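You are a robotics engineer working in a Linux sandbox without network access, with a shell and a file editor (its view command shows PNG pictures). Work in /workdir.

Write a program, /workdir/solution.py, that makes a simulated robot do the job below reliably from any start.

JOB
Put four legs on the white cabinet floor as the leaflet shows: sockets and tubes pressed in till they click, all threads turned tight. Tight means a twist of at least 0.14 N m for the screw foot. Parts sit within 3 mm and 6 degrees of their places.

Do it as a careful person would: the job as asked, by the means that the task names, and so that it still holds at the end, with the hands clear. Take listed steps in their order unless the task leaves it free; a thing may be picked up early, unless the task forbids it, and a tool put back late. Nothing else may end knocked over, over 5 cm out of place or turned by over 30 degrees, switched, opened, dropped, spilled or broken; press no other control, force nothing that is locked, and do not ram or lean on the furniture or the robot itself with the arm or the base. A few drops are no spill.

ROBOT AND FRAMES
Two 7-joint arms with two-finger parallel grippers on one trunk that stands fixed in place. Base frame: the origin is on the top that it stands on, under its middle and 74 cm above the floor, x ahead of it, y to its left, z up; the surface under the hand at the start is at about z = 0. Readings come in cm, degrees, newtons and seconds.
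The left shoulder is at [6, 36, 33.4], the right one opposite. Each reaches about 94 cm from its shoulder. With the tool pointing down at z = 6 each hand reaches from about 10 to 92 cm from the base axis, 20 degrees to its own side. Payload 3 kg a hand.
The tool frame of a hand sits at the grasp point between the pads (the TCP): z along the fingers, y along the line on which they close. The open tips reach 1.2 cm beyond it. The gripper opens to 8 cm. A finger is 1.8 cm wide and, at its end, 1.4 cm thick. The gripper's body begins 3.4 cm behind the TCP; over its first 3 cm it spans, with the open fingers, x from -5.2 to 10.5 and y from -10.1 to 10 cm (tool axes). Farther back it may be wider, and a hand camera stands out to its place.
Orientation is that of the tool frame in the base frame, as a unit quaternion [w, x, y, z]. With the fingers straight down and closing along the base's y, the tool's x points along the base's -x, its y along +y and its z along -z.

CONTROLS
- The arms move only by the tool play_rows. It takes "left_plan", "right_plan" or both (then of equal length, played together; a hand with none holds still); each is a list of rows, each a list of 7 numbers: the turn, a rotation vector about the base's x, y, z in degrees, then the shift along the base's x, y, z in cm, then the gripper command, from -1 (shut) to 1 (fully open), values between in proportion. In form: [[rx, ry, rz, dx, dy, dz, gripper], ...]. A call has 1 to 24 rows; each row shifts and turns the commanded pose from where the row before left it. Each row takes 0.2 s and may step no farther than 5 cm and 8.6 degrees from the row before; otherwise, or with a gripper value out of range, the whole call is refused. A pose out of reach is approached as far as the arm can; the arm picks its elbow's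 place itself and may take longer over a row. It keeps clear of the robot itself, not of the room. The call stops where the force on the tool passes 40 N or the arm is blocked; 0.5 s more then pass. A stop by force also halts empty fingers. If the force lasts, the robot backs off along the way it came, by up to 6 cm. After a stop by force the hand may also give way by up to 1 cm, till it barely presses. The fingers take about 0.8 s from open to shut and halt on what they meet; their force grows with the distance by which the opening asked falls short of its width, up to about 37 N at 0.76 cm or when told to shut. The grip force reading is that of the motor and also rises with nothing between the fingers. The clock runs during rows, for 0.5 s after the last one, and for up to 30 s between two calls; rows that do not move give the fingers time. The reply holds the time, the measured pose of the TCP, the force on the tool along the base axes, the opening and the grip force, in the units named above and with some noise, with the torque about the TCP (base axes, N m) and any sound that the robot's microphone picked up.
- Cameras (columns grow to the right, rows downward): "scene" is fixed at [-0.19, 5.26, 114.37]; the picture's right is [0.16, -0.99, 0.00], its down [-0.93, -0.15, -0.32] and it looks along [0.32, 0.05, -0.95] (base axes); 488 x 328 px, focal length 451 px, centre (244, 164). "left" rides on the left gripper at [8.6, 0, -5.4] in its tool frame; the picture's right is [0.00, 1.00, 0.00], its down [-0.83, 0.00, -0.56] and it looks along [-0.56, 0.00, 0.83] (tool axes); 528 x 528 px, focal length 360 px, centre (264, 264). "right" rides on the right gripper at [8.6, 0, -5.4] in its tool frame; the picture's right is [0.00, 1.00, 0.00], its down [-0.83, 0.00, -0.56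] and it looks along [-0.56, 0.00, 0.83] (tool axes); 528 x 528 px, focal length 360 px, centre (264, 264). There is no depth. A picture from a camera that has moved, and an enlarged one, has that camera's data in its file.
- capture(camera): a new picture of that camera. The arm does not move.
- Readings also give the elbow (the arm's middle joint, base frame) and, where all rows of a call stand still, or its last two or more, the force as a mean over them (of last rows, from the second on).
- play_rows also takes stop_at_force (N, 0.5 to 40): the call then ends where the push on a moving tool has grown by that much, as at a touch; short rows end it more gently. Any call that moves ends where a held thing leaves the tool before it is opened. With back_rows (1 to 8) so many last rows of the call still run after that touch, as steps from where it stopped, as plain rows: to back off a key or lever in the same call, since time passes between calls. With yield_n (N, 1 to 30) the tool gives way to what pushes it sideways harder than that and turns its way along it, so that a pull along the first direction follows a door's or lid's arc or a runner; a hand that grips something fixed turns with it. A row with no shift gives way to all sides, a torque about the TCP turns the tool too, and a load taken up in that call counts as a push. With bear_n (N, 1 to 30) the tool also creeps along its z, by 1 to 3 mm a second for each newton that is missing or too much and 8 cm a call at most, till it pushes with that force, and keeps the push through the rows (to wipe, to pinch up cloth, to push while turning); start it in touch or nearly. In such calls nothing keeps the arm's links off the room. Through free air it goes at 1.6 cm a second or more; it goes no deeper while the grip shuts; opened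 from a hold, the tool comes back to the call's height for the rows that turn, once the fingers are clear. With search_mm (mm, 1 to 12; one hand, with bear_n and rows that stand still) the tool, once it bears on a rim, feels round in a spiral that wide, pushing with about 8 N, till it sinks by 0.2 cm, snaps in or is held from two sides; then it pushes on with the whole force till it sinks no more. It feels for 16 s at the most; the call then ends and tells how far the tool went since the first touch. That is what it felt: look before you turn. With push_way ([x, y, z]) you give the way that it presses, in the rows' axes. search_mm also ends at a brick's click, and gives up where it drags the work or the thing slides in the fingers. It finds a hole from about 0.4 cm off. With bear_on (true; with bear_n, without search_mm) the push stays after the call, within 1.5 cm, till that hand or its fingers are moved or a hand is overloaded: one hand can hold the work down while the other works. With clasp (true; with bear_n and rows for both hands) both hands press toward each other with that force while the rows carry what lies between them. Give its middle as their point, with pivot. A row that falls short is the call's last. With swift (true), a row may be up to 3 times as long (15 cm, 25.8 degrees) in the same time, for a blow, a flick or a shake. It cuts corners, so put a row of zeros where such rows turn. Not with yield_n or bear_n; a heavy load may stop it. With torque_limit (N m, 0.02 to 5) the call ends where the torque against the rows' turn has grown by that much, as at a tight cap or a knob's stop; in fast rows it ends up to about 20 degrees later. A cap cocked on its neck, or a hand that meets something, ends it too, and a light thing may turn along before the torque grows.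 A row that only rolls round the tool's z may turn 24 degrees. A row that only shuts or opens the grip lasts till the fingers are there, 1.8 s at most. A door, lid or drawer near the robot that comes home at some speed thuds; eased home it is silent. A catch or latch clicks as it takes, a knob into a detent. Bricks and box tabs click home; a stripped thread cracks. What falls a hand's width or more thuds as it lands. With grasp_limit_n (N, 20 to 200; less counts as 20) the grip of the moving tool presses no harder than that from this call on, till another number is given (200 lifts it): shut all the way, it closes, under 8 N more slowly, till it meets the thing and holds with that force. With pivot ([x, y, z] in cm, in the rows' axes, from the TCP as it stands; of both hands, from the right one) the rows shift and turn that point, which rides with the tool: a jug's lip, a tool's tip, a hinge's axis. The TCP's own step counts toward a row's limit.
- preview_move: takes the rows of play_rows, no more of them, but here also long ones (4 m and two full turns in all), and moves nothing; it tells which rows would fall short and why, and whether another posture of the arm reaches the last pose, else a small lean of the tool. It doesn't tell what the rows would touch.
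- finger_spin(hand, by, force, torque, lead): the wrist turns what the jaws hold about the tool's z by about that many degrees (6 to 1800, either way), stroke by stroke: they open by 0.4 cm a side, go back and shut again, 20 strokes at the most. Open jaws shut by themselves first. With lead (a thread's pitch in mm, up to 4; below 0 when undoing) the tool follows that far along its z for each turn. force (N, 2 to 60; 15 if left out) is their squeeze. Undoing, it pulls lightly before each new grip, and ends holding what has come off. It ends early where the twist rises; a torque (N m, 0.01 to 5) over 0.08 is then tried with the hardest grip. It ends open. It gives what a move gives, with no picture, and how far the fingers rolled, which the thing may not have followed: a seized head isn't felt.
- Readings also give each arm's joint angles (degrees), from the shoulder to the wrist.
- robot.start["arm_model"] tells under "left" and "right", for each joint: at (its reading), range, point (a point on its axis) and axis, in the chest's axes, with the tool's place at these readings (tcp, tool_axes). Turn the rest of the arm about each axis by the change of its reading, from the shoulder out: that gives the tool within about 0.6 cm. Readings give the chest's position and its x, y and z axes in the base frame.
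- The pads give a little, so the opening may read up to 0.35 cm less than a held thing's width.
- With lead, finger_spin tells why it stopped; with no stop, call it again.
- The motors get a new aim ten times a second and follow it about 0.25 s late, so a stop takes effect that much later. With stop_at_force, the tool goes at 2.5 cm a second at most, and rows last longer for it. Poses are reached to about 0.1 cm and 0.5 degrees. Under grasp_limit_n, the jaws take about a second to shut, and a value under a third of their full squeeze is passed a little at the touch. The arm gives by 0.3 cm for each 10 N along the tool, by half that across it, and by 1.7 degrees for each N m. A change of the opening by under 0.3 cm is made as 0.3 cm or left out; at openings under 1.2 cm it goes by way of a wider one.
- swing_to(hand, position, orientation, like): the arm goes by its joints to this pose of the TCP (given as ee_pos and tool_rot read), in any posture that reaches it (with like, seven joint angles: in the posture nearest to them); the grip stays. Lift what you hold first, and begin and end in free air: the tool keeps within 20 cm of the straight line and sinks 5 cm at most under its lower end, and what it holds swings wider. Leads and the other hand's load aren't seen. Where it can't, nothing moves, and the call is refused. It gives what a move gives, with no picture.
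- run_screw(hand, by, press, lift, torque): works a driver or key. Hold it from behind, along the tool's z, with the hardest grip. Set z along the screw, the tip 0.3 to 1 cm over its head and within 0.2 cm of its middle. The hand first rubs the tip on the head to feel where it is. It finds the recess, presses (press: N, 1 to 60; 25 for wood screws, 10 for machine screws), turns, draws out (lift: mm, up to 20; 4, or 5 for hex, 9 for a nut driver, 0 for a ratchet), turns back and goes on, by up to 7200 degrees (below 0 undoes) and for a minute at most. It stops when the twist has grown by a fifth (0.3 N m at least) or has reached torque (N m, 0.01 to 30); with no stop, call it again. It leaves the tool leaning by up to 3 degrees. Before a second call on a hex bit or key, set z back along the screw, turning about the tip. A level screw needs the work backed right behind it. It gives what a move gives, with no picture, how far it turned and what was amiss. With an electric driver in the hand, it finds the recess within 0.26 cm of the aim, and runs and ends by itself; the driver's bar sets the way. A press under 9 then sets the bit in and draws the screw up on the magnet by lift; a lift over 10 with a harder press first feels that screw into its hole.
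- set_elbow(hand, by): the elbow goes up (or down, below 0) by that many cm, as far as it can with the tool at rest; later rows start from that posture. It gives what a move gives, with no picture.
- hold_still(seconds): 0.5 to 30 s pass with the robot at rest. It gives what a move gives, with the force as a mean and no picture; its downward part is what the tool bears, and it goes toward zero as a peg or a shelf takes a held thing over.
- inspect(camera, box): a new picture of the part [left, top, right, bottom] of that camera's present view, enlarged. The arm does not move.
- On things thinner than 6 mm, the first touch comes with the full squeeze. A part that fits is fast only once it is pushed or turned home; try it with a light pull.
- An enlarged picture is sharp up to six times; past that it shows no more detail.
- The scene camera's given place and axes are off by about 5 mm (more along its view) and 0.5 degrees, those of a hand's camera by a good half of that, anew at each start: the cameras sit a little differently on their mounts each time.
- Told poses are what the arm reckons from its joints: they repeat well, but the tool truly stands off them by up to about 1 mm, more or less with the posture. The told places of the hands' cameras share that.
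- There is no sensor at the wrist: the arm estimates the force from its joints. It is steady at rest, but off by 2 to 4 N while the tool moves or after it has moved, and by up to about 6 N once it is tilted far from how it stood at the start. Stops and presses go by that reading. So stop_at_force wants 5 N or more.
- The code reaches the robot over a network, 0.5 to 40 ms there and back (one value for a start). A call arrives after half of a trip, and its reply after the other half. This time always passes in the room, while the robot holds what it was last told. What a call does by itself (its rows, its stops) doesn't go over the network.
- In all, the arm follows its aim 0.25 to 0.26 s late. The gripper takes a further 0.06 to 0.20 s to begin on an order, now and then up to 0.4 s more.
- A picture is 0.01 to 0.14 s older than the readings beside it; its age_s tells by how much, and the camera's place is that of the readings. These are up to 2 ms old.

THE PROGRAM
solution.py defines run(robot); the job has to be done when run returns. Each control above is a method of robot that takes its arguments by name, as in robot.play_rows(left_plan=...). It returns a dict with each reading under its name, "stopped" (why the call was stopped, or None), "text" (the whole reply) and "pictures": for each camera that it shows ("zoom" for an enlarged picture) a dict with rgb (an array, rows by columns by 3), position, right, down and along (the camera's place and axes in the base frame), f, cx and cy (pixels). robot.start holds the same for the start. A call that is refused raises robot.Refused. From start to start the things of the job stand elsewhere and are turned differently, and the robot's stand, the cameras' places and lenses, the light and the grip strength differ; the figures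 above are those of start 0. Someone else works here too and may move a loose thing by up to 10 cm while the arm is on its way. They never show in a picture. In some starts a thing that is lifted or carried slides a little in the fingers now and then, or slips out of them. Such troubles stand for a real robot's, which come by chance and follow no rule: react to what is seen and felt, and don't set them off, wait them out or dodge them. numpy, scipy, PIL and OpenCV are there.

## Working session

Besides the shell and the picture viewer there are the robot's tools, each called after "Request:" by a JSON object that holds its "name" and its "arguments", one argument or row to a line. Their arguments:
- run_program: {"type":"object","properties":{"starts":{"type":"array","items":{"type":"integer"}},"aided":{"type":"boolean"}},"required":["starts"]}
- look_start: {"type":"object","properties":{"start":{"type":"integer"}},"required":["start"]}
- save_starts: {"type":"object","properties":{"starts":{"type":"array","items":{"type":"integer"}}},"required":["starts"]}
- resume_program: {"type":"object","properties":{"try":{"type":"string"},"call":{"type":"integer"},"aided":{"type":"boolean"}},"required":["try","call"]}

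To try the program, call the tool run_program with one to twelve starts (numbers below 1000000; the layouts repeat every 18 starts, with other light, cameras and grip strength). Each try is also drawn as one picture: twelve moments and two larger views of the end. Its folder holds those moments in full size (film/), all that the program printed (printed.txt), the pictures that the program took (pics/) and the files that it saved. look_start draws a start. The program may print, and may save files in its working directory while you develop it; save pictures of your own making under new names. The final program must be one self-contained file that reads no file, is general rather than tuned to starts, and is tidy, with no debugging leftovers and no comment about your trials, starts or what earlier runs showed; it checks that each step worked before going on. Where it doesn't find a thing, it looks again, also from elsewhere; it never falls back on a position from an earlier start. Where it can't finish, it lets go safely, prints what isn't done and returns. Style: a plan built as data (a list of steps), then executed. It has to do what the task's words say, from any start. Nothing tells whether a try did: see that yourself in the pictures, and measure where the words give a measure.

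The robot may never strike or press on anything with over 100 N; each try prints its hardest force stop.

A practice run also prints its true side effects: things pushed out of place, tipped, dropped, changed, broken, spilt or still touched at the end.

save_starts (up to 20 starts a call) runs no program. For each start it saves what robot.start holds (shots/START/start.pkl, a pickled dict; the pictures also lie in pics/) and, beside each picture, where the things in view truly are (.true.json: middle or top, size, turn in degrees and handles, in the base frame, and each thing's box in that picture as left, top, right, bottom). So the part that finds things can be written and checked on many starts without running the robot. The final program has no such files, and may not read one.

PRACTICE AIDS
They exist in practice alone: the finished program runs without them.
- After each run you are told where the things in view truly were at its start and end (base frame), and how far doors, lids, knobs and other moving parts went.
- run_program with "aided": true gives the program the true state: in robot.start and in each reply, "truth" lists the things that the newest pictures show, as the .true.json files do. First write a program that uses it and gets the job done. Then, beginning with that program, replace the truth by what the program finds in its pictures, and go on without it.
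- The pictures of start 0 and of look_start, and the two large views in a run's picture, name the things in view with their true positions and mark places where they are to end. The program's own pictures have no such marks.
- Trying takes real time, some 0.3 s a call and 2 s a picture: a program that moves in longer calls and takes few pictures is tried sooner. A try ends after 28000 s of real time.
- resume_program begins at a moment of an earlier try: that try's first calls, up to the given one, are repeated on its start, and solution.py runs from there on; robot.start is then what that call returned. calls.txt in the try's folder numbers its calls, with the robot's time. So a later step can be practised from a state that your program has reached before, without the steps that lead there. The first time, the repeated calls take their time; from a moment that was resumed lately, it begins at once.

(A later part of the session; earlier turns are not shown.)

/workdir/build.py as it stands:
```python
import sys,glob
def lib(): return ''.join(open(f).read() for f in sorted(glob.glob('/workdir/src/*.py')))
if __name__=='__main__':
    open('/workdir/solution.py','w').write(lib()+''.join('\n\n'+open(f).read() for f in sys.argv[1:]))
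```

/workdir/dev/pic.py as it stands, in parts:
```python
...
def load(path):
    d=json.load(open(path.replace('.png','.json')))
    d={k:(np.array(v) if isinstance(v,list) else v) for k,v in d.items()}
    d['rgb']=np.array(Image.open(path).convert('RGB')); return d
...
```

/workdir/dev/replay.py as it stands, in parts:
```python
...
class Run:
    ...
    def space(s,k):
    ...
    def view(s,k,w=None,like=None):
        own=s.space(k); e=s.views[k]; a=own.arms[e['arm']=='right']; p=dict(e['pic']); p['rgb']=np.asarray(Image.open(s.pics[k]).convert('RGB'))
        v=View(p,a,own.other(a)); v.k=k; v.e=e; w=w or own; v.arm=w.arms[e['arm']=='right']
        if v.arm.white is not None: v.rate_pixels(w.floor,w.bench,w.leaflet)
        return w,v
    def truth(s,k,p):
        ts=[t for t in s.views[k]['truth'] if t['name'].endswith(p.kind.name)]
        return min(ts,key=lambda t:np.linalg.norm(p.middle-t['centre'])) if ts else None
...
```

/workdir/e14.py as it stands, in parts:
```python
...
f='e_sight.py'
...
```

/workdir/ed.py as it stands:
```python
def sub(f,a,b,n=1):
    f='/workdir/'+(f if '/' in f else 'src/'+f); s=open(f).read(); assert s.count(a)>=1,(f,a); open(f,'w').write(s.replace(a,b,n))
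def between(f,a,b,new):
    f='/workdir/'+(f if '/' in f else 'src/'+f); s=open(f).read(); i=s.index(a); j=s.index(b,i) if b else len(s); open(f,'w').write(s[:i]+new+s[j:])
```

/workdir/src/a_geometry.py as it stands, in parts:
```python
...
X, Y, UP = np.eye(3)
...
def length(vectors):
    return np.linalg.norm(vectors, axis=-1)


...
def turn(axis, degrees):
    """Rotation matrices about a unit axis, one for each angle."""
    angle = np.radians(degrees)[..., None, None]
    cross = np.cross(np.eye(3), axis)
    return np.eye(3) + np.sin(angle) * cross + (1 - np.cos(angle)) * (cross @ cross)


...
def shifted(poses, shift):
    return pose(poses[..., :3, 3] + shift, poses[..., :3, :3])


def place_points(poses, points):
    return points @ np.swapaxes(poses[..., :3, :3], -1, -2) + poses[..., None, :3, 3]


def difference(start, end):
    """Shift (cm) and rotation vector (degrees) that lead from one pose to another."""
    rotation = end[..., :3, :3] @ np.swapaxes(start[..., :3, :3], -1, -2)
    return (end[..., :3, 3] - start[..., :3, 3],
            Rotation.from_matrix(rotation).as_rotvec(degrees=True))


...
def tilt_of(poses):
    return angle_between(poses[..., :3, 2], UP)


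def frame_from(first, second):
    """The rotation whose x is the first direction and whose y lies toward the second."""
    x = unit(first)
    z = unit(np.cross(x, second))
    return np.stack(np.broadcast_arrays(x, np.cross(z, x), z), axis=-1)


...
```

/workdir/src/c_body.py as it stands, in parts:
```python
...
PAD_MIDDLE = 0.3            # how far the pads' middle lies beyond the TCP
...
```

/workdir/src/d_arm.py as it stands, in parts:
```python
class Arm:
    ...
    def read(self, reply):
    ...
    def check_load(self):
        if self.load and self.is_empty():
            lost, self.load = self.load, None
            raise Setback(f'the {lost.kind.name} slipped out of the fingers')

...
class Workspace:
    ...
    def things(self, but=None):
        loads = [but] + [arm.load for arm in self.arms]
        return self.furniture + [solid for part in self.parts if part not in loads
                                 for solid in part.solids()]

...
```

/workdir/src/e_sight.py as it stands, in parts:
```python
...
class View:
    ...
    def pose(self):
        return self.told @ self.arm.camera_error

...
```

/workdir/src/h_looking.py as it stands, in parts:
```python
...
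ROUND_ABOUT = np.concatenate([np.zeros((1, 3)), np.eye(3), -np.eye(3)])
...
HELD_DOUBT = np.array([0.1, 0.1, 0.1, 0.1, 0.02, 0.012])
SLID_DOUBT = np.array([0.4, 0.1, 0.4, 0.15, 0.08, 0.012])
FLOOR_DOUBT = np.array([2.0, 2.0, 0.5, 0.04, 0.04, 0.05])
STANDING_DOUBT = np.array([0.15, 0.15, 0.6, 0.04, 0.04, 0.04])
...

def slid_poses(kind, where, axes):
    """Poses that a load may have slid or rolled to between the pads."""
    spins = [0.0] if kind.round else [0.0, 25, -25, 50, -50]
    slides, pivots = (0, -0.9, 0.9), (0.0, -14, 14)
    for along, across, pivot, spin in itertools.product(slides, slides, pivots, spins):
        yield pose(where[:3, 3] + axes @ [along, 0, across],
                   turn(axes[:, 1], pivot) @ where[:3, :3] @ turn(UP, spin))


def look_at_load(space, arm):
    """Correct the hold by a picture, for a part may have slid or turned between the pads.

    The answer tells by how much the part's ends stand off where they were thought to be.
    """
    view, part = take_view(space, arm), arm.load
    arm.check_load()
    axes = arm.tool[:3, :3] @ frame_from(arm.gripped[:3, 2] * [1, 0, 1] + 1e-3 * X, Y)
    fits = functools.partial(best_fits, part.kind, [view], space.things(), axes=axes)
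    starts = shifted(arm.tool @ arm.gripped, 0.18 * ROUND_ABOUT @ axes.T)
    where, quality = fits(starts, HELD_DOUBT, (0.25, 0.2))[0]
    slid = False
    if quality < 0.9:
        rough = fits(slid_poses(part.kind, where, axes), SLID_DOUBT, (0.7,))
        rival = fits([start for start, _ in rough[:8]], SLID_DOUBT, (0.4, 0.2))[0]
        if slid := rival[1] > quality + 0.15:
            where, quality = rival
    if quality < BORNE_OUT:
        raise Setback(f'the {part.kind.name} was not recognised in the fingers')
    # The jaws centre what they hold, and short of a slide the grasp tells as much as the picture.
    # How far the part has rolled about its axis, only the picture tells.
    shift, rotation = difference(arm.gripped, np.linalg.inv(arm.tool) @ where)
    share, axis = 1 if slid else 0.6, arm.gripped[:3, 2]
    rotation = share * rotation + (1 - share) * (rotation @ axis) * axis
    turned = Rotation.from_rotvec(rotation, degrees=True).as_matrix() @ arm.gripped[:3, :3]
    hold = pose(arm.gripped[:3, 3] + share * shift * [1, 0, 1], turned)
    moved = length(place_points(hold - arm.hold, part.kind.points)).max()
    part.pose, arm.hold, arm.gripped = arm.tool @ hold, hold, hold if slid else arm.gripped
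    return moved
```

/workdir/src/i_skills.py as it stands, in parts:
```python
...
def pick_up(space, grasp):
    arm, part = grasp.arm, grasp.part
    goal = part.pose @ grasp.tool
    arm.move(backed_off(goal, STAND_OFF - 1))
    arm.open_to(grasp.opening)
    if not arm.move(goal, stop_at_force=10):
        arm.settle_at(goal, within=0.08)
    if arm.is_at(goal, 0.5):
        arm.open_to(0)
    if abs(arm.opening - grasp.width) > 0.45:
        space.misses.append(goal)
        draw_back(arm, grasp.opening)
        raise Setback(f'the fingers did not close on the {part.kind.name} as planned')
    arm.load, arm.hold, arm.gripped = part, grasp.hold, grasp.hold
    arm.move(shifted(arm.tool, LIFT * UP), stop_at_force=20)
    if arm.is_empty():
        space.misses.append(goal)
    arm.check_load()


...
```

```bash
cd /workdir && cat t_held.py; cat > t_piv.py <<'E'
exec(open('dev/replay.py').read())
np.set_printoptions(suppress=True,precision=2,linewidth=200)
rows=[]
for path in sorted(glob.glob('runs/0[3-6]*/trace.pkl')):
    name=path.split('/')[1]
    try: d=pickle.load(open(path,'rb'))
    except Exception: continue
    V=d['views']; prev=None
    for k,v in enumerate(V):
        if v['by']!='look_at_load': prev=None; continue
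        a=v['state']['arms'][v['arm']=='right']
        if a['load'] is None or not v['truth'] or a['opening']<0.4: continue
        n,P,_,_=v['state']['parts'][a['load']]; G=a.get('gripped'); G=a['hold'] if G is None else G
        ts=[t for t in v['truth'] if t['name'].endswith(n)]
        if not ts: continue
        W=a['tool']@G; t=min(ts,key=lambda t:np.linalg.norm(W[:3,3]-t['centre']))
        if np.linalg.norm(a['tool'][:3,3]-t['centre'])>7: continue
        c=(np.array(t['centre'])-a['tool'][:3,3])@a['tool'][:3,:3]
        E=a['tool']@v['hold'] if 'hold' in v else None
        # lever at the pick: level distance of the middle from the pads, from the view before
        lever=np.nan
        if prev is None and k and V[k-1]['state']['parts']:
            b=V[k-1]['state']['arms'][v['arm']=='right']; lever=length((b['tool'][:3,:3]@(G[:3,3]-PAD_MIDDLE*UP))[:2])
        rows.append(dict(run=name,k=k,kind=n,first=prev is None,G=G,c=c,d=length(c-G[:3,3]),dt=tilt_of(W)-t['tilt'],lever=lever,
             err=np.nan if E is None else length(E[:3,3]-t['centre']),terr=np.nan if E is None else tilt_of(E)-t['tilt']))
        prev=k
pickle.dump(rows,open('piv.pkl','wb'))
print(len(rows),'looks',sum(r['first'] for r in rows),'first')
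for kind in('socket','tube','foot'):
    for lo,hi in((0,0.5),(0.5,1.3),(1.3,2.4),(2.4,9)):
        R=[r for r in rows if r['first'] and r['kind']==kind and lo<=r['lever']<hi]
        if R: print(kind,lo,hi,len(R),'off>1:',sum(r['d']>1 or abs(r['dt'])>15 for r in R),'off>2:',sum(r['d']>2 or abs(r['dt'])>30 for r in R))
for r in rows:
    if r['d']>1.2 or abs(r['dt'])>18 or r['err']>0.7 or abs(r['terr'])>10 or np.isnan(r['err']):
        print(r['run'],r['k'],r['kind'],'F' if r['first'] else '-','lever %.1f'%r['lever'],'G',r['G'][:3,3],'true',r['c'],'dtilt %.0f'%r['dt'],'| after: err %.1f tilt %.0f'%(r['err'],r['terr']))
E
OMP_NUM_THREADS=1 python t_piv.py
```

```text
exec(open('dev/replay.py').read())
rng=np.random.default_rng(0); mode=sys.argv[1]; res={k.name:[] for k in KINDS}; t0=time.time(); n=0
for run in sys.argv[2:]:
    r=Run(run); grip=None
    for k,e in enumerate(r.views):
        if 'hold' not in e: grip=None; continue
        first=grip is None
        if mode=='slide' and not first: continue
        w,v=r.view(k); a=v.arm; p=a.load; t=r.truth(k,p); take_view=lambda *x:v
        if first: grip=a.hold
        a.gripped=grip; before=a.tool@grip
        if mode=='slide':
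            if t['tilt']>3 or np.linalg.norm(before[:3,3]-t['centre'])>.3: continue
            d=rng.normal(size=3)*[1,0,1]; d=unit(d)*rng.uniform(.3,1.3)
            a.gripped=a.hold=shifted(pose(rotation=turn(Y,rng.uniform(-12,12)))@grip@pose(rotation=turn(UP,rng.uniform(-40,40)*(p.kind is SOCKET))),d)
        n+=1
        try: look_at_load(w,a)
        except Setback: print(run,k,p.kind.name,'lost'); continue
        slid=a.gripped is a.hold
        if mode!='slide': grip=a.gripped
        err=p.middle-t['centre']; e0=before[:3,3]-t['centre']; dt=abs(tilt_of(p.pose)-t['tilt'])
        yaw=(np.degrees(np.arctan2(p.pose[1,0],p.pose[0,0]))-t['yaw'])%180-90 if p.kind is SOCKET and t['tilt']<20 else 0
        res[p.kind.name].append([np.hypot(*err[:2]),abs(err[2]),dt,np.hypot(*e0[:2]),abs(e0[2]),abs(tilt_of(before)-t['tilt'])])
        if (slid and mode!='slide') or np.linalg.norm(err)>0.38 or dt>5 or abs(yaw)>4: print(run[-2:],k,p.kind.name,'p%d'%np.degrees(np.arctan2(grip[0,2],-grip[2,2])),'slid' if slid else '',err,'tilt %.0f/%d yaw %.0f'%(tilt_of(p.pose),t['tilt'],yaw),flush=True)
for k,x in res.items(): print(k,len(x),'median',np.median(x,0),'90%',np.percentile(x,90,0))
print((time.time()-t0)/n)
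3444 looks 1470 first
socket 0 0.5 346 off>1: 3 off>2: 0
socket 0.5 1.3 117 off>1: 1 off>2: 0
socket 1.3 2.4 10 off>1: 0 off>2: 0
tube 0 0.5 146 off>1: 2 off>2: 0
tube 0.5 1.3 143 off>1: 0 off>2: 0
tube 1.3 2.4 88 off>1: 1 off>2: 0
tube 2.4 9 152 off>1: 7 off>2: 4
foot 0 0.5 404 off>1: 3 off>2: 1
foot 0.5 1.3 2 off>1: 0 off>2: 0
foot 1.3 2.4 62 off>1: 0 off>2: 0
031_start122 40 tube F lever 3.1 G [-2.99  0.    1.1 ] true [-3.13 -0.03 -0.51] dtilt -29 | after: err 0.1 tilt -0
032_start137 39 socket - lever nan G [0.7  0.   1.51] true [0.6  0.   1.68] dtilt -1 | after: err 1.0 tilt 18
032_start137 40 socket - lever nan G [0.72 0.   2.63] true [0.57 0.04 1.82] dtilt 19 | after: err 0.1 tilt 1
032_start137 177 foot F lever 0.0 G [-1.21  0.    1.  ] true [-1.17 -0.04  1.1 ] dtilt 0 | after: err 1.5 tilt -20
032_start137 178 foot - lever nan G [-0.45  0.   -0.26] true [-1.15 -0.    1.1 ] dtilt -19 | after: err 1.5 tilt -19
038_start158 297 tube F lever 3.2 G [-3.09  0.    1.13] true [-3.84  0.86  1.42] dtilt 1 | after: err 1.1 tilt 11
038_start158 298 tube - lever nan G [-3.25  0.    1.58] true [-3.82  0.95  1.45] dtilt 10 | after: err 1.1 tilt 10
038_start164 47 tube F lever 3.3 G [-2.99  0.    2.  ] true [-2.37  0.1   4.05] dtilt 31 | after: err 1.1 tilt 15
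038_start173 22 socket F lever 0.0 G [ 0.  -0.   1.2] true [-0.01  0.02  3.13] dtilt -1 | after: err 0.4 tilt 9
039_start171 98 foot F lever 0.0 G [-1.21  0.    1.  ] true [-0.92  0.11  2.75] dtilt -48 | after: err 1.0 tilt -19
040_start170 94 foot F lever 0.1 G [-0.   0.   1.8] true [-0.17 -0.1   3.26] dtilt -2 | after: err 0.2 tilt -0
040_start190 67 socket F lever 0.2 G [-1.74 -0.    1.67] true [-2.05  0.1   1.27] dtilt -13 | after: err 1.6 tilt 3
040_start190 68 socket - lever nan G [-0.8  -0.    0.24] true [-1.29 -0.15  2.48] dtilt 50 | after: err 1.4 tilt 34
040_start191 91 tube F lever 2.0 G [-1.73  0.    1.3 ] true [-0.84  0.06  2.34] dtilt -27 | after: err 2.9 tilt -14
040_start191 92 tube - lever nan G [-1.07  0.   -0.55] true [-0.81 -0.04  2.25] dtilt -14 | after: err 2.8 tilt -14
040_start191 101 foot F lever 0.0 G [-0.39  0.    1.75] true [-0.67 -0.01  3.09] dtilt -1 | after: err 0.0 tilt 1
041_start236 58 tube F lever 3.2 G [-2.99  0.    1.6 ] true [-2.34  0.05  3.65] dtilt 33 | after: err 1.1 tilt 16
043_start245 99 tube F lever 3.2 G [2.26 0.   2.56] true [ 1.96 -0.79  4.16] dtilt -14 | after: err 0.8 tilt 1
043_start245 100 tube - lever nan G [2.04 0.   4.08] true [ 1.97 -0.72  4.2 ] dtilt 1 | after: err 0.7 tilt 0
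051_start256 42 tube F lever 0.0 G [-0.   0.   2.3] true [ 0.44 -0.06  4.14] dtilt -1 | after: err 0.2 tilt -0
051_start261 96 foot F lever 0.0 G [-1.21  0.    1.  ] true [-1.27 -0.14  0.83] dtilt 1 | after: err 0.7 tilt -21
051_start261 97 foot - lever nan G [-1.76  0.    0.39] true [-1.28 -0.09  0.84] dtilt -22 | after: err 0.6 tilt -22
051_start262 37 socket F lever 0.4 G [-1.35 -0.    1.16] true [-1.63 -0.03  1.87] dtilt -23 | after: err 0.0 tilt -1
051_start263 146 tube F lever 3.1 G [2.68 0.   1.85] true [1.52 0.05 3.56] dtilt -38 | after: err 2.1 tilt -28
051_start263 147 tube - lever nan G [2.17 0.   1.61] true [1.49 0.03 3.58] dtilt -28 | after: err 0.2 tilt -4
060_start346 64 tube - lever nan G [-1.73  0.    1.3 ] true [-1.92  0.04  1.21] dtilt 0 | after: err 0.7 tilt 12
060_start346 65 tube - lever nan G [-2.33  0.    0.59] true [-1.85 -0.    1.23] dtilt -13 | after: err 0.8 tilt -12
060_start346 66 tube - lever nan G [-2.33  0.    0.59] true [-1.88 -0.03  1.1 ] dtilt -10 | after: err 0.7 tilt -11
060_start346 67 tube - lever nan G [-2.33  0.    0.59] true [-1.87 -0.01  1.22] dtilt 11 | after: err 0.8 tilt 11
060_start354 39 socket F lever 1.0 G [0.  0.5 2. ] true [0.62 0.35 3.08] dtilt 5 | after: err 0.2 tilt -0
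061_start263 37 socket F lever 0.1 G [ 0.7  -0.    1.51] true [ 1.2  -0.02  2.62] dtilt -2 | after: err 0.1 tilt -0
061_start263 43 tube F lever 0.1 G [-0.   0.   2.3] true [ 0.19 -0.04  3.82] dtilt -1 | after: err 0.1 tilt -0
061_start263 100 tube F lever 3.1 G [2.68 0.   1.85] true [ 0.48 -0.06  3.56] dtilt -52 | after: err 4.0 tilt -36
061_start263 101 tube - lever nan G [2.88 0.   0.38] true [ 0.53 -0.03  3.6 ] dtilt -37 | after: err 4.4 tilt -28
061_start263 102 tube - lever nan G [ 2.64  0.   -0.25] true [ 0.48 -0.05  3.58] dtilt -46 | after: err 3.9 tilt -22
061_start263 103 tube - lever nan G [2.57 0.   0.3 ] true [ 0.51 -0.09  3.59] dtilt -22 | after: err nan tilt nan
061_start263 104 tube - lever nan G [2.57 0.   0.3 ] true [ 0.5  -0.09  3.59] dtilt -22 | after: err nan tilt nan
```

```bash
cd /workdir && cat > t_piv2.py <<'E'
exec(open('dev/replay.py').read())
rows=pickle.load(open('piv.pkl','rb')); half=int(sys.argv[1])
special={r['run'] for r in rows if r['d']>1.2 or abs(r['dt'])>18 or r['err']>0.7}
runs=sorted({r['run'] for r in rows if r['run']>='040' or r['run'] in special})[half::2]; out=[]
for name in runs:
    try: R=Run(name)
    except Exception as e: print(name,e); continue
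    mine=[r for r in rows if r['run']==name]; G=None
    for i,r in enumerate(mine):
        if r['first'] or G is None: G=r['G']
        if name<'040':
            if not(r['d']>1.2 or abs(r['dt'])>18 or r['err']>0.7): continue
        try: w,v=R.view(r['k'])
        except Exception as e: print(name,r['k'],repr(e)); break
        arm=v.arm; part=arm.load; t=R.truth(r['k'],part); c=arm.tool[:3,3]+arm.tool[:3,:3]@r['c']
        t=min([x for x in R.views[r['k']]['truth'] if x['name'].endswith(part.kind.name)],key=lambda x:length(c-x['centre']))
        axes=arm.tool[:3,:3]@frame_from(G[:3,2]*[1,0,1]+1e-3*X,Y)
        fits=functools.partial(best_fits,part.kind,[v],w.things(),axes=axes)
        where,q=fits(shifted(arm.tool@G,0.18*ROUND_ABOUT@axes.T),HELD_DOUBT,(0.25,0.2))[0]
        S=lambda P,q:(q,length(P[:3,3]-c),tilt_of(P)-t['tilt'],length((P-arm.tool@G)[:3,3]),length(difference(P,arm.tool@G)[1]))
        e=dict(run=name,k=r['k'],kind=r['kind'],G=G,base=S(where,q),true=length(r['c']-G[:3,3]),first=r['first'])
        if q<0.9:
            old=fits(slid_poses(part.kind,where,axes),SLID_DOUBT,(0.7,))
            e['old']=[S(*f) for f in fits([s for s,_ in old[:8]],SLID_DOUBT,(0.4,0.2))[:3]]
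            pads=place_points(arm.tool,PAD_MIDDLE*UP[None])[0]; starts=[]
            for along,swing in itertools.product((0,-0.9,0.9),(-60.,-45,-30,-15,15,30,45,60)):
                T=turn(axes[:,1],swing); starts.append(pose(pads+T@(where[:3,3]+along*axes[:,0]-pads),T@where[:3,:3]))
            new=fits(starts,SLID_DOUBT,(0.7,))
            e['new']=[S(*f) for f in fits([s for s,_ in new[:4]],SLID_DOUBT,(0.4,0.2))[:3]]
            both=sorted(old+new,key=lambda f:-f[1])
            e['both']=[S(*f) for f in fits([s for s,_ in both[:8]],SLID_DOUBT,(0.4,0.2))[:3]]
        out.append(e)
    pickle.dump(out,open('piv2_%d.pkl'%half,'wb')); print(name,len(out),flush=True)
E
export OMP_NUM_THREADS=1; (python t_piv2.py 0 > p0.txt 2>&1 &) ; (python t_piv2.py 1 > p1.txt 2>&1 &) ; sleep 540; tail -n 4 p0.txt p1.txt
```

```text
==> p0.txt <==
060_start350 733
060_start359 764
060_start376 793
061_start263 829

==> p1.txt <==
060_start354 734
060_start373 765
060_start397 795
061_start376 824
```

```bash
cd /workdir && md5sum solution.py && pgrep -fa t_piv2; grep -v "^[0-9]*_start[0-9]* [0-9]*$" p0.txt p1.txt | head; cat > t_piv3.py <<'E'
import pickle,numpy as np
E=[e for h in(0,1) for e in pickle.load(open('piv2_%d.pkl'%h,'rb'))]; print(len(E),'looks;',sum('old' in e for e in E),'searched')
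bad=lambda s:s[1]>0.6 or abs(s[2])>9
def rule_old(e,m=0.15):
    return e['old'][0] if 'old' in e and e['old'][0][0]>e['base'][0]+m else e['base']
def rule_both(e,m=0.15):
    return e['both'][0] if 'old' in e and e['both'][0][0]>e['base'][0]+m else e['base']
def rule_max(e,m=0.15):
    if 'old' not in e: return e['base']
    r=max(e['old'][0],e['new'][0]); return r if r[0]>e['base'][0]+m else e['base']
for name,rule in(('old',rule_old),('both',rule_both),('max',rule_max)):
    for m in(0.15,0.2,0.25):
        print(name,m,'wrong',sum(bad(rule(e,m)) for e in E),'of them with no true slide',sum(bad(rule(e,m)) and e['true']<0.5 and not bad(e['base']) for e in E),'slid',sum(rule(e,m) is not e['base'] for e in E))
F=lambda s:'q%.2f e%.1f t%3.0f'%s[:3]
for e in E:
    if any(bad(r(e)) for r in(rule_old,rule_both,rule_max)) or e['true']>1:
        print(e['run'],e['k'],e['kind'],'true %.1f'%e['true'],'| base',F(e['base']),*(['| old',F(e['old'][0]),'| new',F(e['new'][0]),'| both',F(e['both'][0])] if 'old' in e else []))
E
python t_piv3.py
```

```text
291ff94b4bf9cb99c9ed46da5fbfa9d9  solution.py
p0.txt:031_start122 40 IndexError('list index out of range')
p0.txt:038_start158 297 IndexError('list index out of range')
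p0.txt:038_start173 22 IndexError('list index out of range')
p0.txt:040_start158 22 IndexError('list index out of range')
p0.txt:040_start181 22 IndexError('list index out of range')
p0.txt:040_start184 22 IndexError('list index out of range')
p0.txt:040_start189 22 IndexError('list index out of range')
p0.txt:040_start191 22 IndexError('list index out of range')
p0.txt:040_start193 22 IndexError('list index out of range')
p1.txt:032_start137 39 IndexError('list index out of range')
1653 looks; 1101 searched
old 0.15 wrong 9 of them with no true slide 2 slid 47
old 0.2 wrong 7 of them with no true slide 0 slid 35
old 0.25 wrong 7 of them with no true slide 0 slid 31
both 0.15 wrong 5 of them with no true slide 3 slid 50
both 0.2 wrong 2 of them with no true slide 0 slid 39
both 0.25 wrong 2 of them with no true slide 0 slid 36
max 0.15 wrong 4 of them with no true slide 3 slid 51
max 0.2 wrong 1 of them with no true slide 0 slid 39
max 0.25 wrong 1 of them with no true slide 0 slid 36
041_start236 58 tube true 2.1 | base q0.36 e2.2 t 32 | old q0.87 e1.1 t 16 | new q1.05 e0.3 t  2 | both q1.05 e0.3 t  2
043_start245 99 tube true 1.8 | base q0.13 e1.7 t-14 | old q0.79 e0.2 t  1 | new q0.83 e0.2 t  2 | both q0.83 e0.2 t  2
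043_start245 100 tube true 1.8 | base q0.16 e2.0 t-18 | old q0.54 e0.1 t -1 | new q0.58 e0.8 t -3 | both q0.58 e0.8 t -3
051_start256 42 tube true 1.9 | base q0.42 e1.6 t  0 | old q0.90 e0.2 t -0 | new q0.71 e0.3 t  2 | both q0.90 e0.2 t -0
051_start256 43 tube true 1.9 | base q0.43 e1.9 t  1 | old q0.88 e0.1 t  0 | new q0.46 e1.8 t 14 | both q0.88 e0.1 t  0
051_start256 44 tube true 1.9 | base q0.42 e1.7 t  1 | old q0.82 e0.1 t  0 | new q0.66 e0.4 t  2 | both q0.82 e0.1 t  0
051_start256 55 tube true 1.0 | base q0.37 e0.8 t -3 | old q1.00 e0.1 t  0 | new q0.81 e0.3 t  5 | both q1.00 e0.1 t  0
051_start262 38 socket true 0.7 | base q0.41 e0.7 t-23 | old q0.95 e0.5 t -1 | new q0.95 e0.7 t  1 | both q0.95 e0.6 t  3
061_start263 37 socket true 1.2 | base q0.19 e1.4 t -1 | old q0.98 e0.2 t -0 | new q0.49 e0.6 t 14 | both q0.98 e0.2 t -0
061_start263 38 socket true 1.3 | base q0.20 e1.5 t  1 | old q0.97 e0.2 t -1 | new q0.51 e0.6 t 14 | both q0.97 e0.2 t -1
061_start263 39 socket true 1.3 | base q0.12 e1.5 t  2 | old q0.93 e0.3 t  0 | new q0.93 e0.3 t  0 | both q0.93 e0.3 t  0
061_start263 43 tube true 1.5 | base q0.39 e1.3 t -0 | old q0.74 e0.2 t -0 | new q0.55 e0.4 t 16 | both q0.74 e0.2 t -0
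061_start263 44 tube true 1.5 | base q0.44 e1.3 t -1 | old q0.74 e0.1 t -1 | new q0.60 e0.4 t -0 | both q0.74 e0.1 t -1
061_start263 45 tube true 1.5 | base q0.38 e1.5 t -0 | old q0.73 e0.1 t -1 | new q0.45 e1.4 t 16 | both q0.73 e0.1 t -1
061_start263 100 tube true 2.8 | base q0.22 e2.9 t-52 | old q0.38 e4.0 t-36 | new q0.72 e0.2 t  0 | both q0.72 e0.2 t  0
061_start263 101 tube true 2.8 | base q0.12 e2.6 t-22 | old q0.37 e3.9 t-28 | new q0.64 e0.2 t -2 | both q0.64 e0.2 t -2
061_start263 102 tube true 2.8 | base q0.20 e2.9 t-39 | old q0.37 e3.7 t-25 | new q0.67 e0.1 t -1 | both q0.67 e0.1 t -1
061_start263 103 tube true 2.8 | base q0.18 e2.7 t  8 | old q0.30 e2.0 t-12 | new q0.79 e0.2 t -1 | both q0.79 e0.2 t -1
061_start263 104 tube true 2.8 | base q0.17 e2.8 t  8 | old q0.32 e3.9 t-11 | new q0.77 e0.2 t -1 | both q0.77 e0.2 t -1
050_start235 208 foot true 0.3 | base q0.69 e0.1 t -1 | old q0.70 e0.1 t  2 | new q0.84 e1.2 t-32 | both q0.84 e1.2 t-32
051_start261 96 foot true 0.2 | base q0.77 e0.2 t  1 | old q0.94 e0.7 t-21 | new q0.77 e1.0 t-30 | both q0.94 e0.7 t-21
051_start263 146 tube true 2.1 | base q0.23 e2.3 t-38 | old q0.45 e2.1 t-28 | new q0.80 e0.2 t -1 | both q0.80 e0.2 t -1
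051_start263 147 tube true 2.1 | base q0.17 e2.1 t-19 | old q0.70 e0.4 t -4 | new q0.83 e0.4 t -5 | both q0.83 e0.4 t -5
051_start263 148 tube true 2.1 | base q0.26 e2.2 t 29 | old q0.70 e0.2 t -3 | new q0.80 e0.1 t -0 | both q0.80 e0.1 t -0
060_start346 64 tube true 0.2 | base q0.60 e0.1 t  1 | old q0.76 e0.7 t 12 | new q0.75 e0.8 t 13 | both q0.76 e0.7 t 12
060_start354 39 socket true 1.2 | base q0.31 e1.1 t  3 | old q0.85 e0.1 t -0 | new q0.49 e0.5 t  0 | both q0.85 e0.1 t -0
060_start354 40 socket true 1.2 | base q0.32 e1.1 t  3 | old q0.90 e0.1 t -0 | new q0.51 e0.4 t  0 | both q0.90 e0.1 t -0
060_start354 65 tube true 1.2 | base q0.30 e1.2 t -3 | old q1.00 e0.0 t  1 | new q0.85 e0.2 t  5 | both q1.00 e0.0 t  1
```

```bash
cd /workdir && cat >> t_piv3.py <<'E'
print('--- between margins')
for e in E:
    if 'old' in e and 0.15<e['both'][0][0]-e['base'][0]<=0.2:
        print(e['run'],e['k'],e['kind'],'true %.2f'%e['true'],'| base q%.2f e%.2f t%.1f'%e['base'][:3],'| both q%.2f e%.2f t%.1f moved %.2f turned %.0f'%e['both'][0])
E
python t_piv3.py | sed -n '/between/,$p'
```

```text
--- between margins
041_start238 64 tube true 0.28 | base q0.63 e0.05 t0.4 | both q0.82 e0.18 t0.4 moved 0.45 turned 0
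048_start242 14 tube true 0.12 | base q0.63 e0.06 t-2.6 | both q0.83 e0.11 t0.8 moved 0.20 turned 6
050_start230 128 socket true 0.24 | base q0.62 e0.18 t-6.0 | both q0.81 e0.07 t0.3 moved 0.26 turned 10
060_start331 78 tube true 0.18 | base q0.75 e0.13 t0.5 | both q0.92 e0.10 t0.1 moved 0.19 turned 2
043_start244 115 foot true 0.11 | base q0.58 e0.16 t-0.9 | both q0.73 e0.09 t0.9 moved 0.14 turned 3
043_start244 117 foot true 0.11 | base q0.58 e0.04 t2.1 | both q0.76 e0.06 t1.5 moved 0.16 turned 4
050_start235 208 foot true 0.32 | base q0.69 e0.14 t-1.3 | both q0.84 e1.16 t-32.2 moved 1.41 turned 31
051_start261 96 foot true 0.23 | base q0.77 e0.18 t1.3 | both q0.94 e0.67 t-21.0 moved 0.82 turned 22
060_start312 144 foot true 0.07 | base q0.59 e0.21 t0.4 | both q0.79 e0.38 t0.8 moved 0.42 turned 1
060_start346 64 tube true 0.21 | base q0.60 e0.13 t0.7 | both q0.76 e0.75 t12.4 moved 0.93 turned 12
060_start397 85 foot true 0.11 | base q0.62 e0.11 t-3.8 | both q0.78 e0.36 t4.0 moved 0.41 turned 8
```

```bash
cd /workdir && python - <<'E'
from ed import *
sub('src/h_looking.py','''def slid_poses(kind, where, axes):
    """Poses that a load may have slid or rolled to between the pads."""
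''','''def slid_poses(kind, where, axes, pads):
    """Poses that a load may have slid or rolled to between the pads, or swung to about them."""
''')
sub('src/h_looking.py','''                   turn(axes[:, 1], pivot) @ where[:3, :3] @ turn(UP, spin))
''','''                   turn(axes[:, 1], pivot) @ where[:3, :3] @ turn(UP, spin))
    for along, swing in itertools.product(slides, turn(axes[:, 1], SWINGS)):
        yield pose(pads + swing @ (where[:3, 3] + along * axes[:, 0] - pads), swing @ where[:3, :3])
''')
sub('src/h_looking.py','''        rough = fits(slid_poses(part.kind, where, axes), SLID_DOUBT, (0.7,))
''','''        pads = arm.tool[:3, 3] + PAD_MIDDLE * arm.tool[:3, 2]
        rough = fits(slid_poses(part.kind, where, axes, pads), SLID_DOUBT, (0.7,))
''')
sub('src/h_looking.py',"rival[1] > quality + 0.15:","rival[1] > quality + 0.2:")
sub('src/h_looking.py','''FLOOR_DOUBT = ''','''SWINGS = np.array([-60.0, -45, -30, -15, 15, 30, 45, 60])
FLOOR_DOUBT = ''')
sub('src/i_skills.py','''        space.misses.append(goal)
    arm.check_load()
''','''        space.misses.append(goal)
    arm.check_load()
    # What is held far from its middle may droop, and the way has to allow for that.
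    if length((part.middle - arm.tool[:3, 3])[:2]) > 2:
        look_at_load(space, arm)
''')
E
diff -r src src_bak063; awk 'length>100' src/*.py; sed -n 1,24p src/h_looking.py
```

```text
diff -r src/h_looking.py src_bak063/h_looking.py
20d19
< SWINGS = np.array([-60.0, -45, -30, -15, 15, 30, 45, 60])
211,212c210,211
< def slid_poses(kind, where, axes, pads):
<     """Poses that a load may have slid or rolled to between the pads, or swung to about them."""
---
> def slid_poses(kind, where, axes):
>     """Poses that a load may have slid or rolled to between the pads."""
218,219d216
<     for along, swing in itertools.product(slides, turn(axes[:, 1], SWINGS)):
<         yield pose(pads + swing @ (where[:3, 3] + along * axes[:, 0] - pads), swing @ where[:3, :3])
235,236c232
<         pads = arm.tool[:3, 3] + PAD_MIDDLE * arm.tool[:3, 2]
<         rough = fits(slid_poses(part.kind, where, axes, pads), SLID_DOUBT, (0.7,))
---
>         rough = fits(slid_poses(part.kind, where, axes), SLID_DOUBT, (0.7,))
238c234
<         if slid := rival[1] > quality + 0.2:
---
>         if slid := rival[1] > quality + 0.15:
diff -r src/i_skills.py src_bak063/i_skills.py
107,109d106
<     # What is held far from its middle may droop, and the way has to allow for that.
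<     if length((part.middle - arm.tool[:3, 3])[:2]) > 2:
<         look_at_load(space, arm)


# --------------------------------------------------------------------------------------------
# Looking
# --------------------------------------------------------------------------------------------

# Eyes and what they look at, from the middle of the floor, for the left half of the bench.
SURVEY = np.array([[(18, 10, 47), (20, 12, -3)], [(16, 28, 47), (20, 44, -3)],
                   [(22, 38, 47), (28, 48, -3)], [(0, 26, 42), (2, 34, -3)],
                   [(-10, 28, 47), (-14, 44, -3)], [(-10, 10, 47), (-14, 12, -3)]], float)
# Eyes near the floor with the hand rolled this way and that: they tell how a camera sits.
SIGHTINGS = [((-4, 0, 26), (60, 90, 120)), ((-4, 0, 26), (240, 270, 300)),
             ((-12, 8, 24), (0, 30, 150, 180, 210, 330))]
LOOKOUTS = np.array([(36, 10, 50), (40, -8, 52), (32, 26, 52), (54, 10, 52), (28, 0, 56)], float)
ROUND_ABOUT = np.concatenate([np.zeros((1, 3)), np.eye(3), -np.eye(3)])
CLOSE_RANGE = 24.0
# Doubts of a load's pose, along and about its axis, the jaws' line and the line across both.
HELD_DOUBT = np.array([0.1, 0.1, 0.1, 0.1, 0.02, 0.012])
SLID_DOUBT = np.array([0.4, 0.1, 0.4, 0.15, 0.08, 0.012])
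SWINGS = np.array([-60.0, -45, -30, -15, 15, 30, 45, 60])
FLOOR_DOUBT = np.array([2.0, 2.0, 0.5, 0.04, 0.04, 0.05])
STANDING_DOUBT = np.array([0.15, 0.15, 0.6, 0.04, 0.04, 0.04])
BORNE_OUT = 0.3             # the least quality of a fit that is trusted
```

```bash
cd /workdir && python - <<'E'
from ed import *
sub('src/h_looking.py','''SWINGS = np.array([-60.0, -45, -30, -15, 15, 30, 45, 60])
''','')
sub('src/h_looking.py','''    slides, pivots = (0, -0.9, 0.9), (0.0, -14, 14)
''','''    slides, pivots, swings = (0, -0.9, 0.9), (0.0, -14, 14), np.outer((-1, 1), (15.0, 30, 45, 60))
''')
sub('src/h_looking.py',"turn(axes[:, 1], SWINGS)","turn(axes[:, 1], swings.ravel())")
E
awk 'length>100' src/*.py; sed -n 208,250p src/h_looking.py; cat > t_piv4.py <<'E'
exec(open('dev/replay.py').read())
for name,k in (('061_start263',100),('051_start263',146),('041_start236',58),('060_start346',64),('051_start261',96),('061_start263',37)):
    r=Run(name); w,v=r.view(k); a=v.arm; take_view=lambda *x:v
    t0=time.time(); m=look_at_load(w,a); t=r.truth(k,a.load)
    print(name,k,a.load.kind.name,'moved %.2f'%m,'err',(a.load.middle-t['centre']).round(2),'tilt %.0f/%d'%(tilt_of(a.load.pose),t['tilt']),'%.1fs'%(time.time()-t0))
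E
OMP_NUM_THREADS=1 python t_piv4.py; python build.py dev/trace.py; df -h /workdir | tail -1
```

```text
def slid_poses(kind, where, axes, pads):
    """Poses that a load may have slid or rolled to between the pads, or swung to about them."""
    spins = [0.0] if kind.round else [0.0, 25, -25, 50, -50]
    slides, pivots, swings = (0, -0.9, 0.9), (0.0, -14, 14), np.outer((-1, 1), (15.0, 30, 45, 60))
    for along, across, pivot, spin in itertools.product(slides, slides, pivots, spins):
        yield pose(where[:3, 3] + axes @ [along, 0, across],
                   turn(axes[:, 1], pivot) @ where[:3, :3] @ turn(UP, spin))
    for along, swing in itertools.product(slides, turn(axes[:, 1], swings.ravel())):
        yield pose(pads + swing @ (where[:3, 3] + along * axes[:, 0] - pads), swing @ where[:3, :3])


def look_at_load(space, arm):
    """Correct the hold by a picture, for a part may have slid or turned between the pads.

    The answer tells by how much the part's ends stand off where they were thought to be.
    """
    view, part = take_view(space, arm), arm.load
    arm.check_load()
    axes = arm.tool[:3, :3] @ frame_from(arm.gripped[:3, 2] * [1, 0, 1] + 1e-3 * X, Y)
    fits = functools.partial(best_fits, part.kind, [view], space.things(), axes=axes)
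    starts = shifted(arm.tool @ arm.gripped, 0.18 * ROUND_ABOUT @ axes.T)
    where, quality = fits(starts, HELD_DOUBT, (0.25, 0.2))[0]
    slid = False
    if quality < 0.9:
        pads = arm.tool[:3, 3] + PAD_MIDDLE * arm.tool[:3, 2]
        rough = fits(slid_poses(part.kind, where, axes, pads), SLID_DOUBT, (0.7,))
        rival = fits([start for start, _ in rough[:8]], SLID_DOUBT, (0.4, 0.2))[0]
        if slid := rival[1] > quality + 0.2:
            where, quality = rival
    if quality < BORNE_OUT:
        raise Setback(f'the {part.kind.name} was not recognised in the fingers')
    # The jaws centre what they hold, and short of a slide the grasp tells as much as the picture.
    # How far the part has rolled about its axis, only the picture tells.
    shift, rotation = difference(arm.gripped, np.linalg.inv(arm.tool) @ where)
    share, axis = 1 if slid else 0.6, arm.gripped[:3, 2]
    rotation = share * rotation + (1 - share) * (rotation @ axis) * axis
    turned = Rotation.from_rotvec(rotation, degrees=True).as_matrix() @ arm.gripped[:3, :3]
    hold = pose(arm.gripped[:3, 3] + share * shift * [1, 0, 1], turned)
    moved = length(place_points(hold - arm.hold, part.kind.points)).max()
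    part.pose, arm.hold, arm.gripped = arm.tool @ hold, hold, hold if slid else arm.gripped
    return moved
061_start263 100 tube moved 6.64 err [-0.06  0.11  0.11] tilt 52/52 0.5s
051_start263 146 tube moved 4.89 err [0.09 0.06 0.19] tilt 37/38 0.5s
041_start236 58 tube moved 4.44 err [ 0.21 -0.05  0.02] tilt 59/57 0.5s
060_start346 64 tube moved 0.13 err [-0.07  0.11 -0.  ] tilt 0/0 0.5s
051_start261 96 foot moved 0.11 err [ 0.14  0.06 -0.12] tilt 90/89 0.4s
061_start263 37 socket moved 1.25 err [-0.02 -0.01  0.05] tilt 2/2 1.6s
/dev/vda        252G  7.6G   74G  10% /
```

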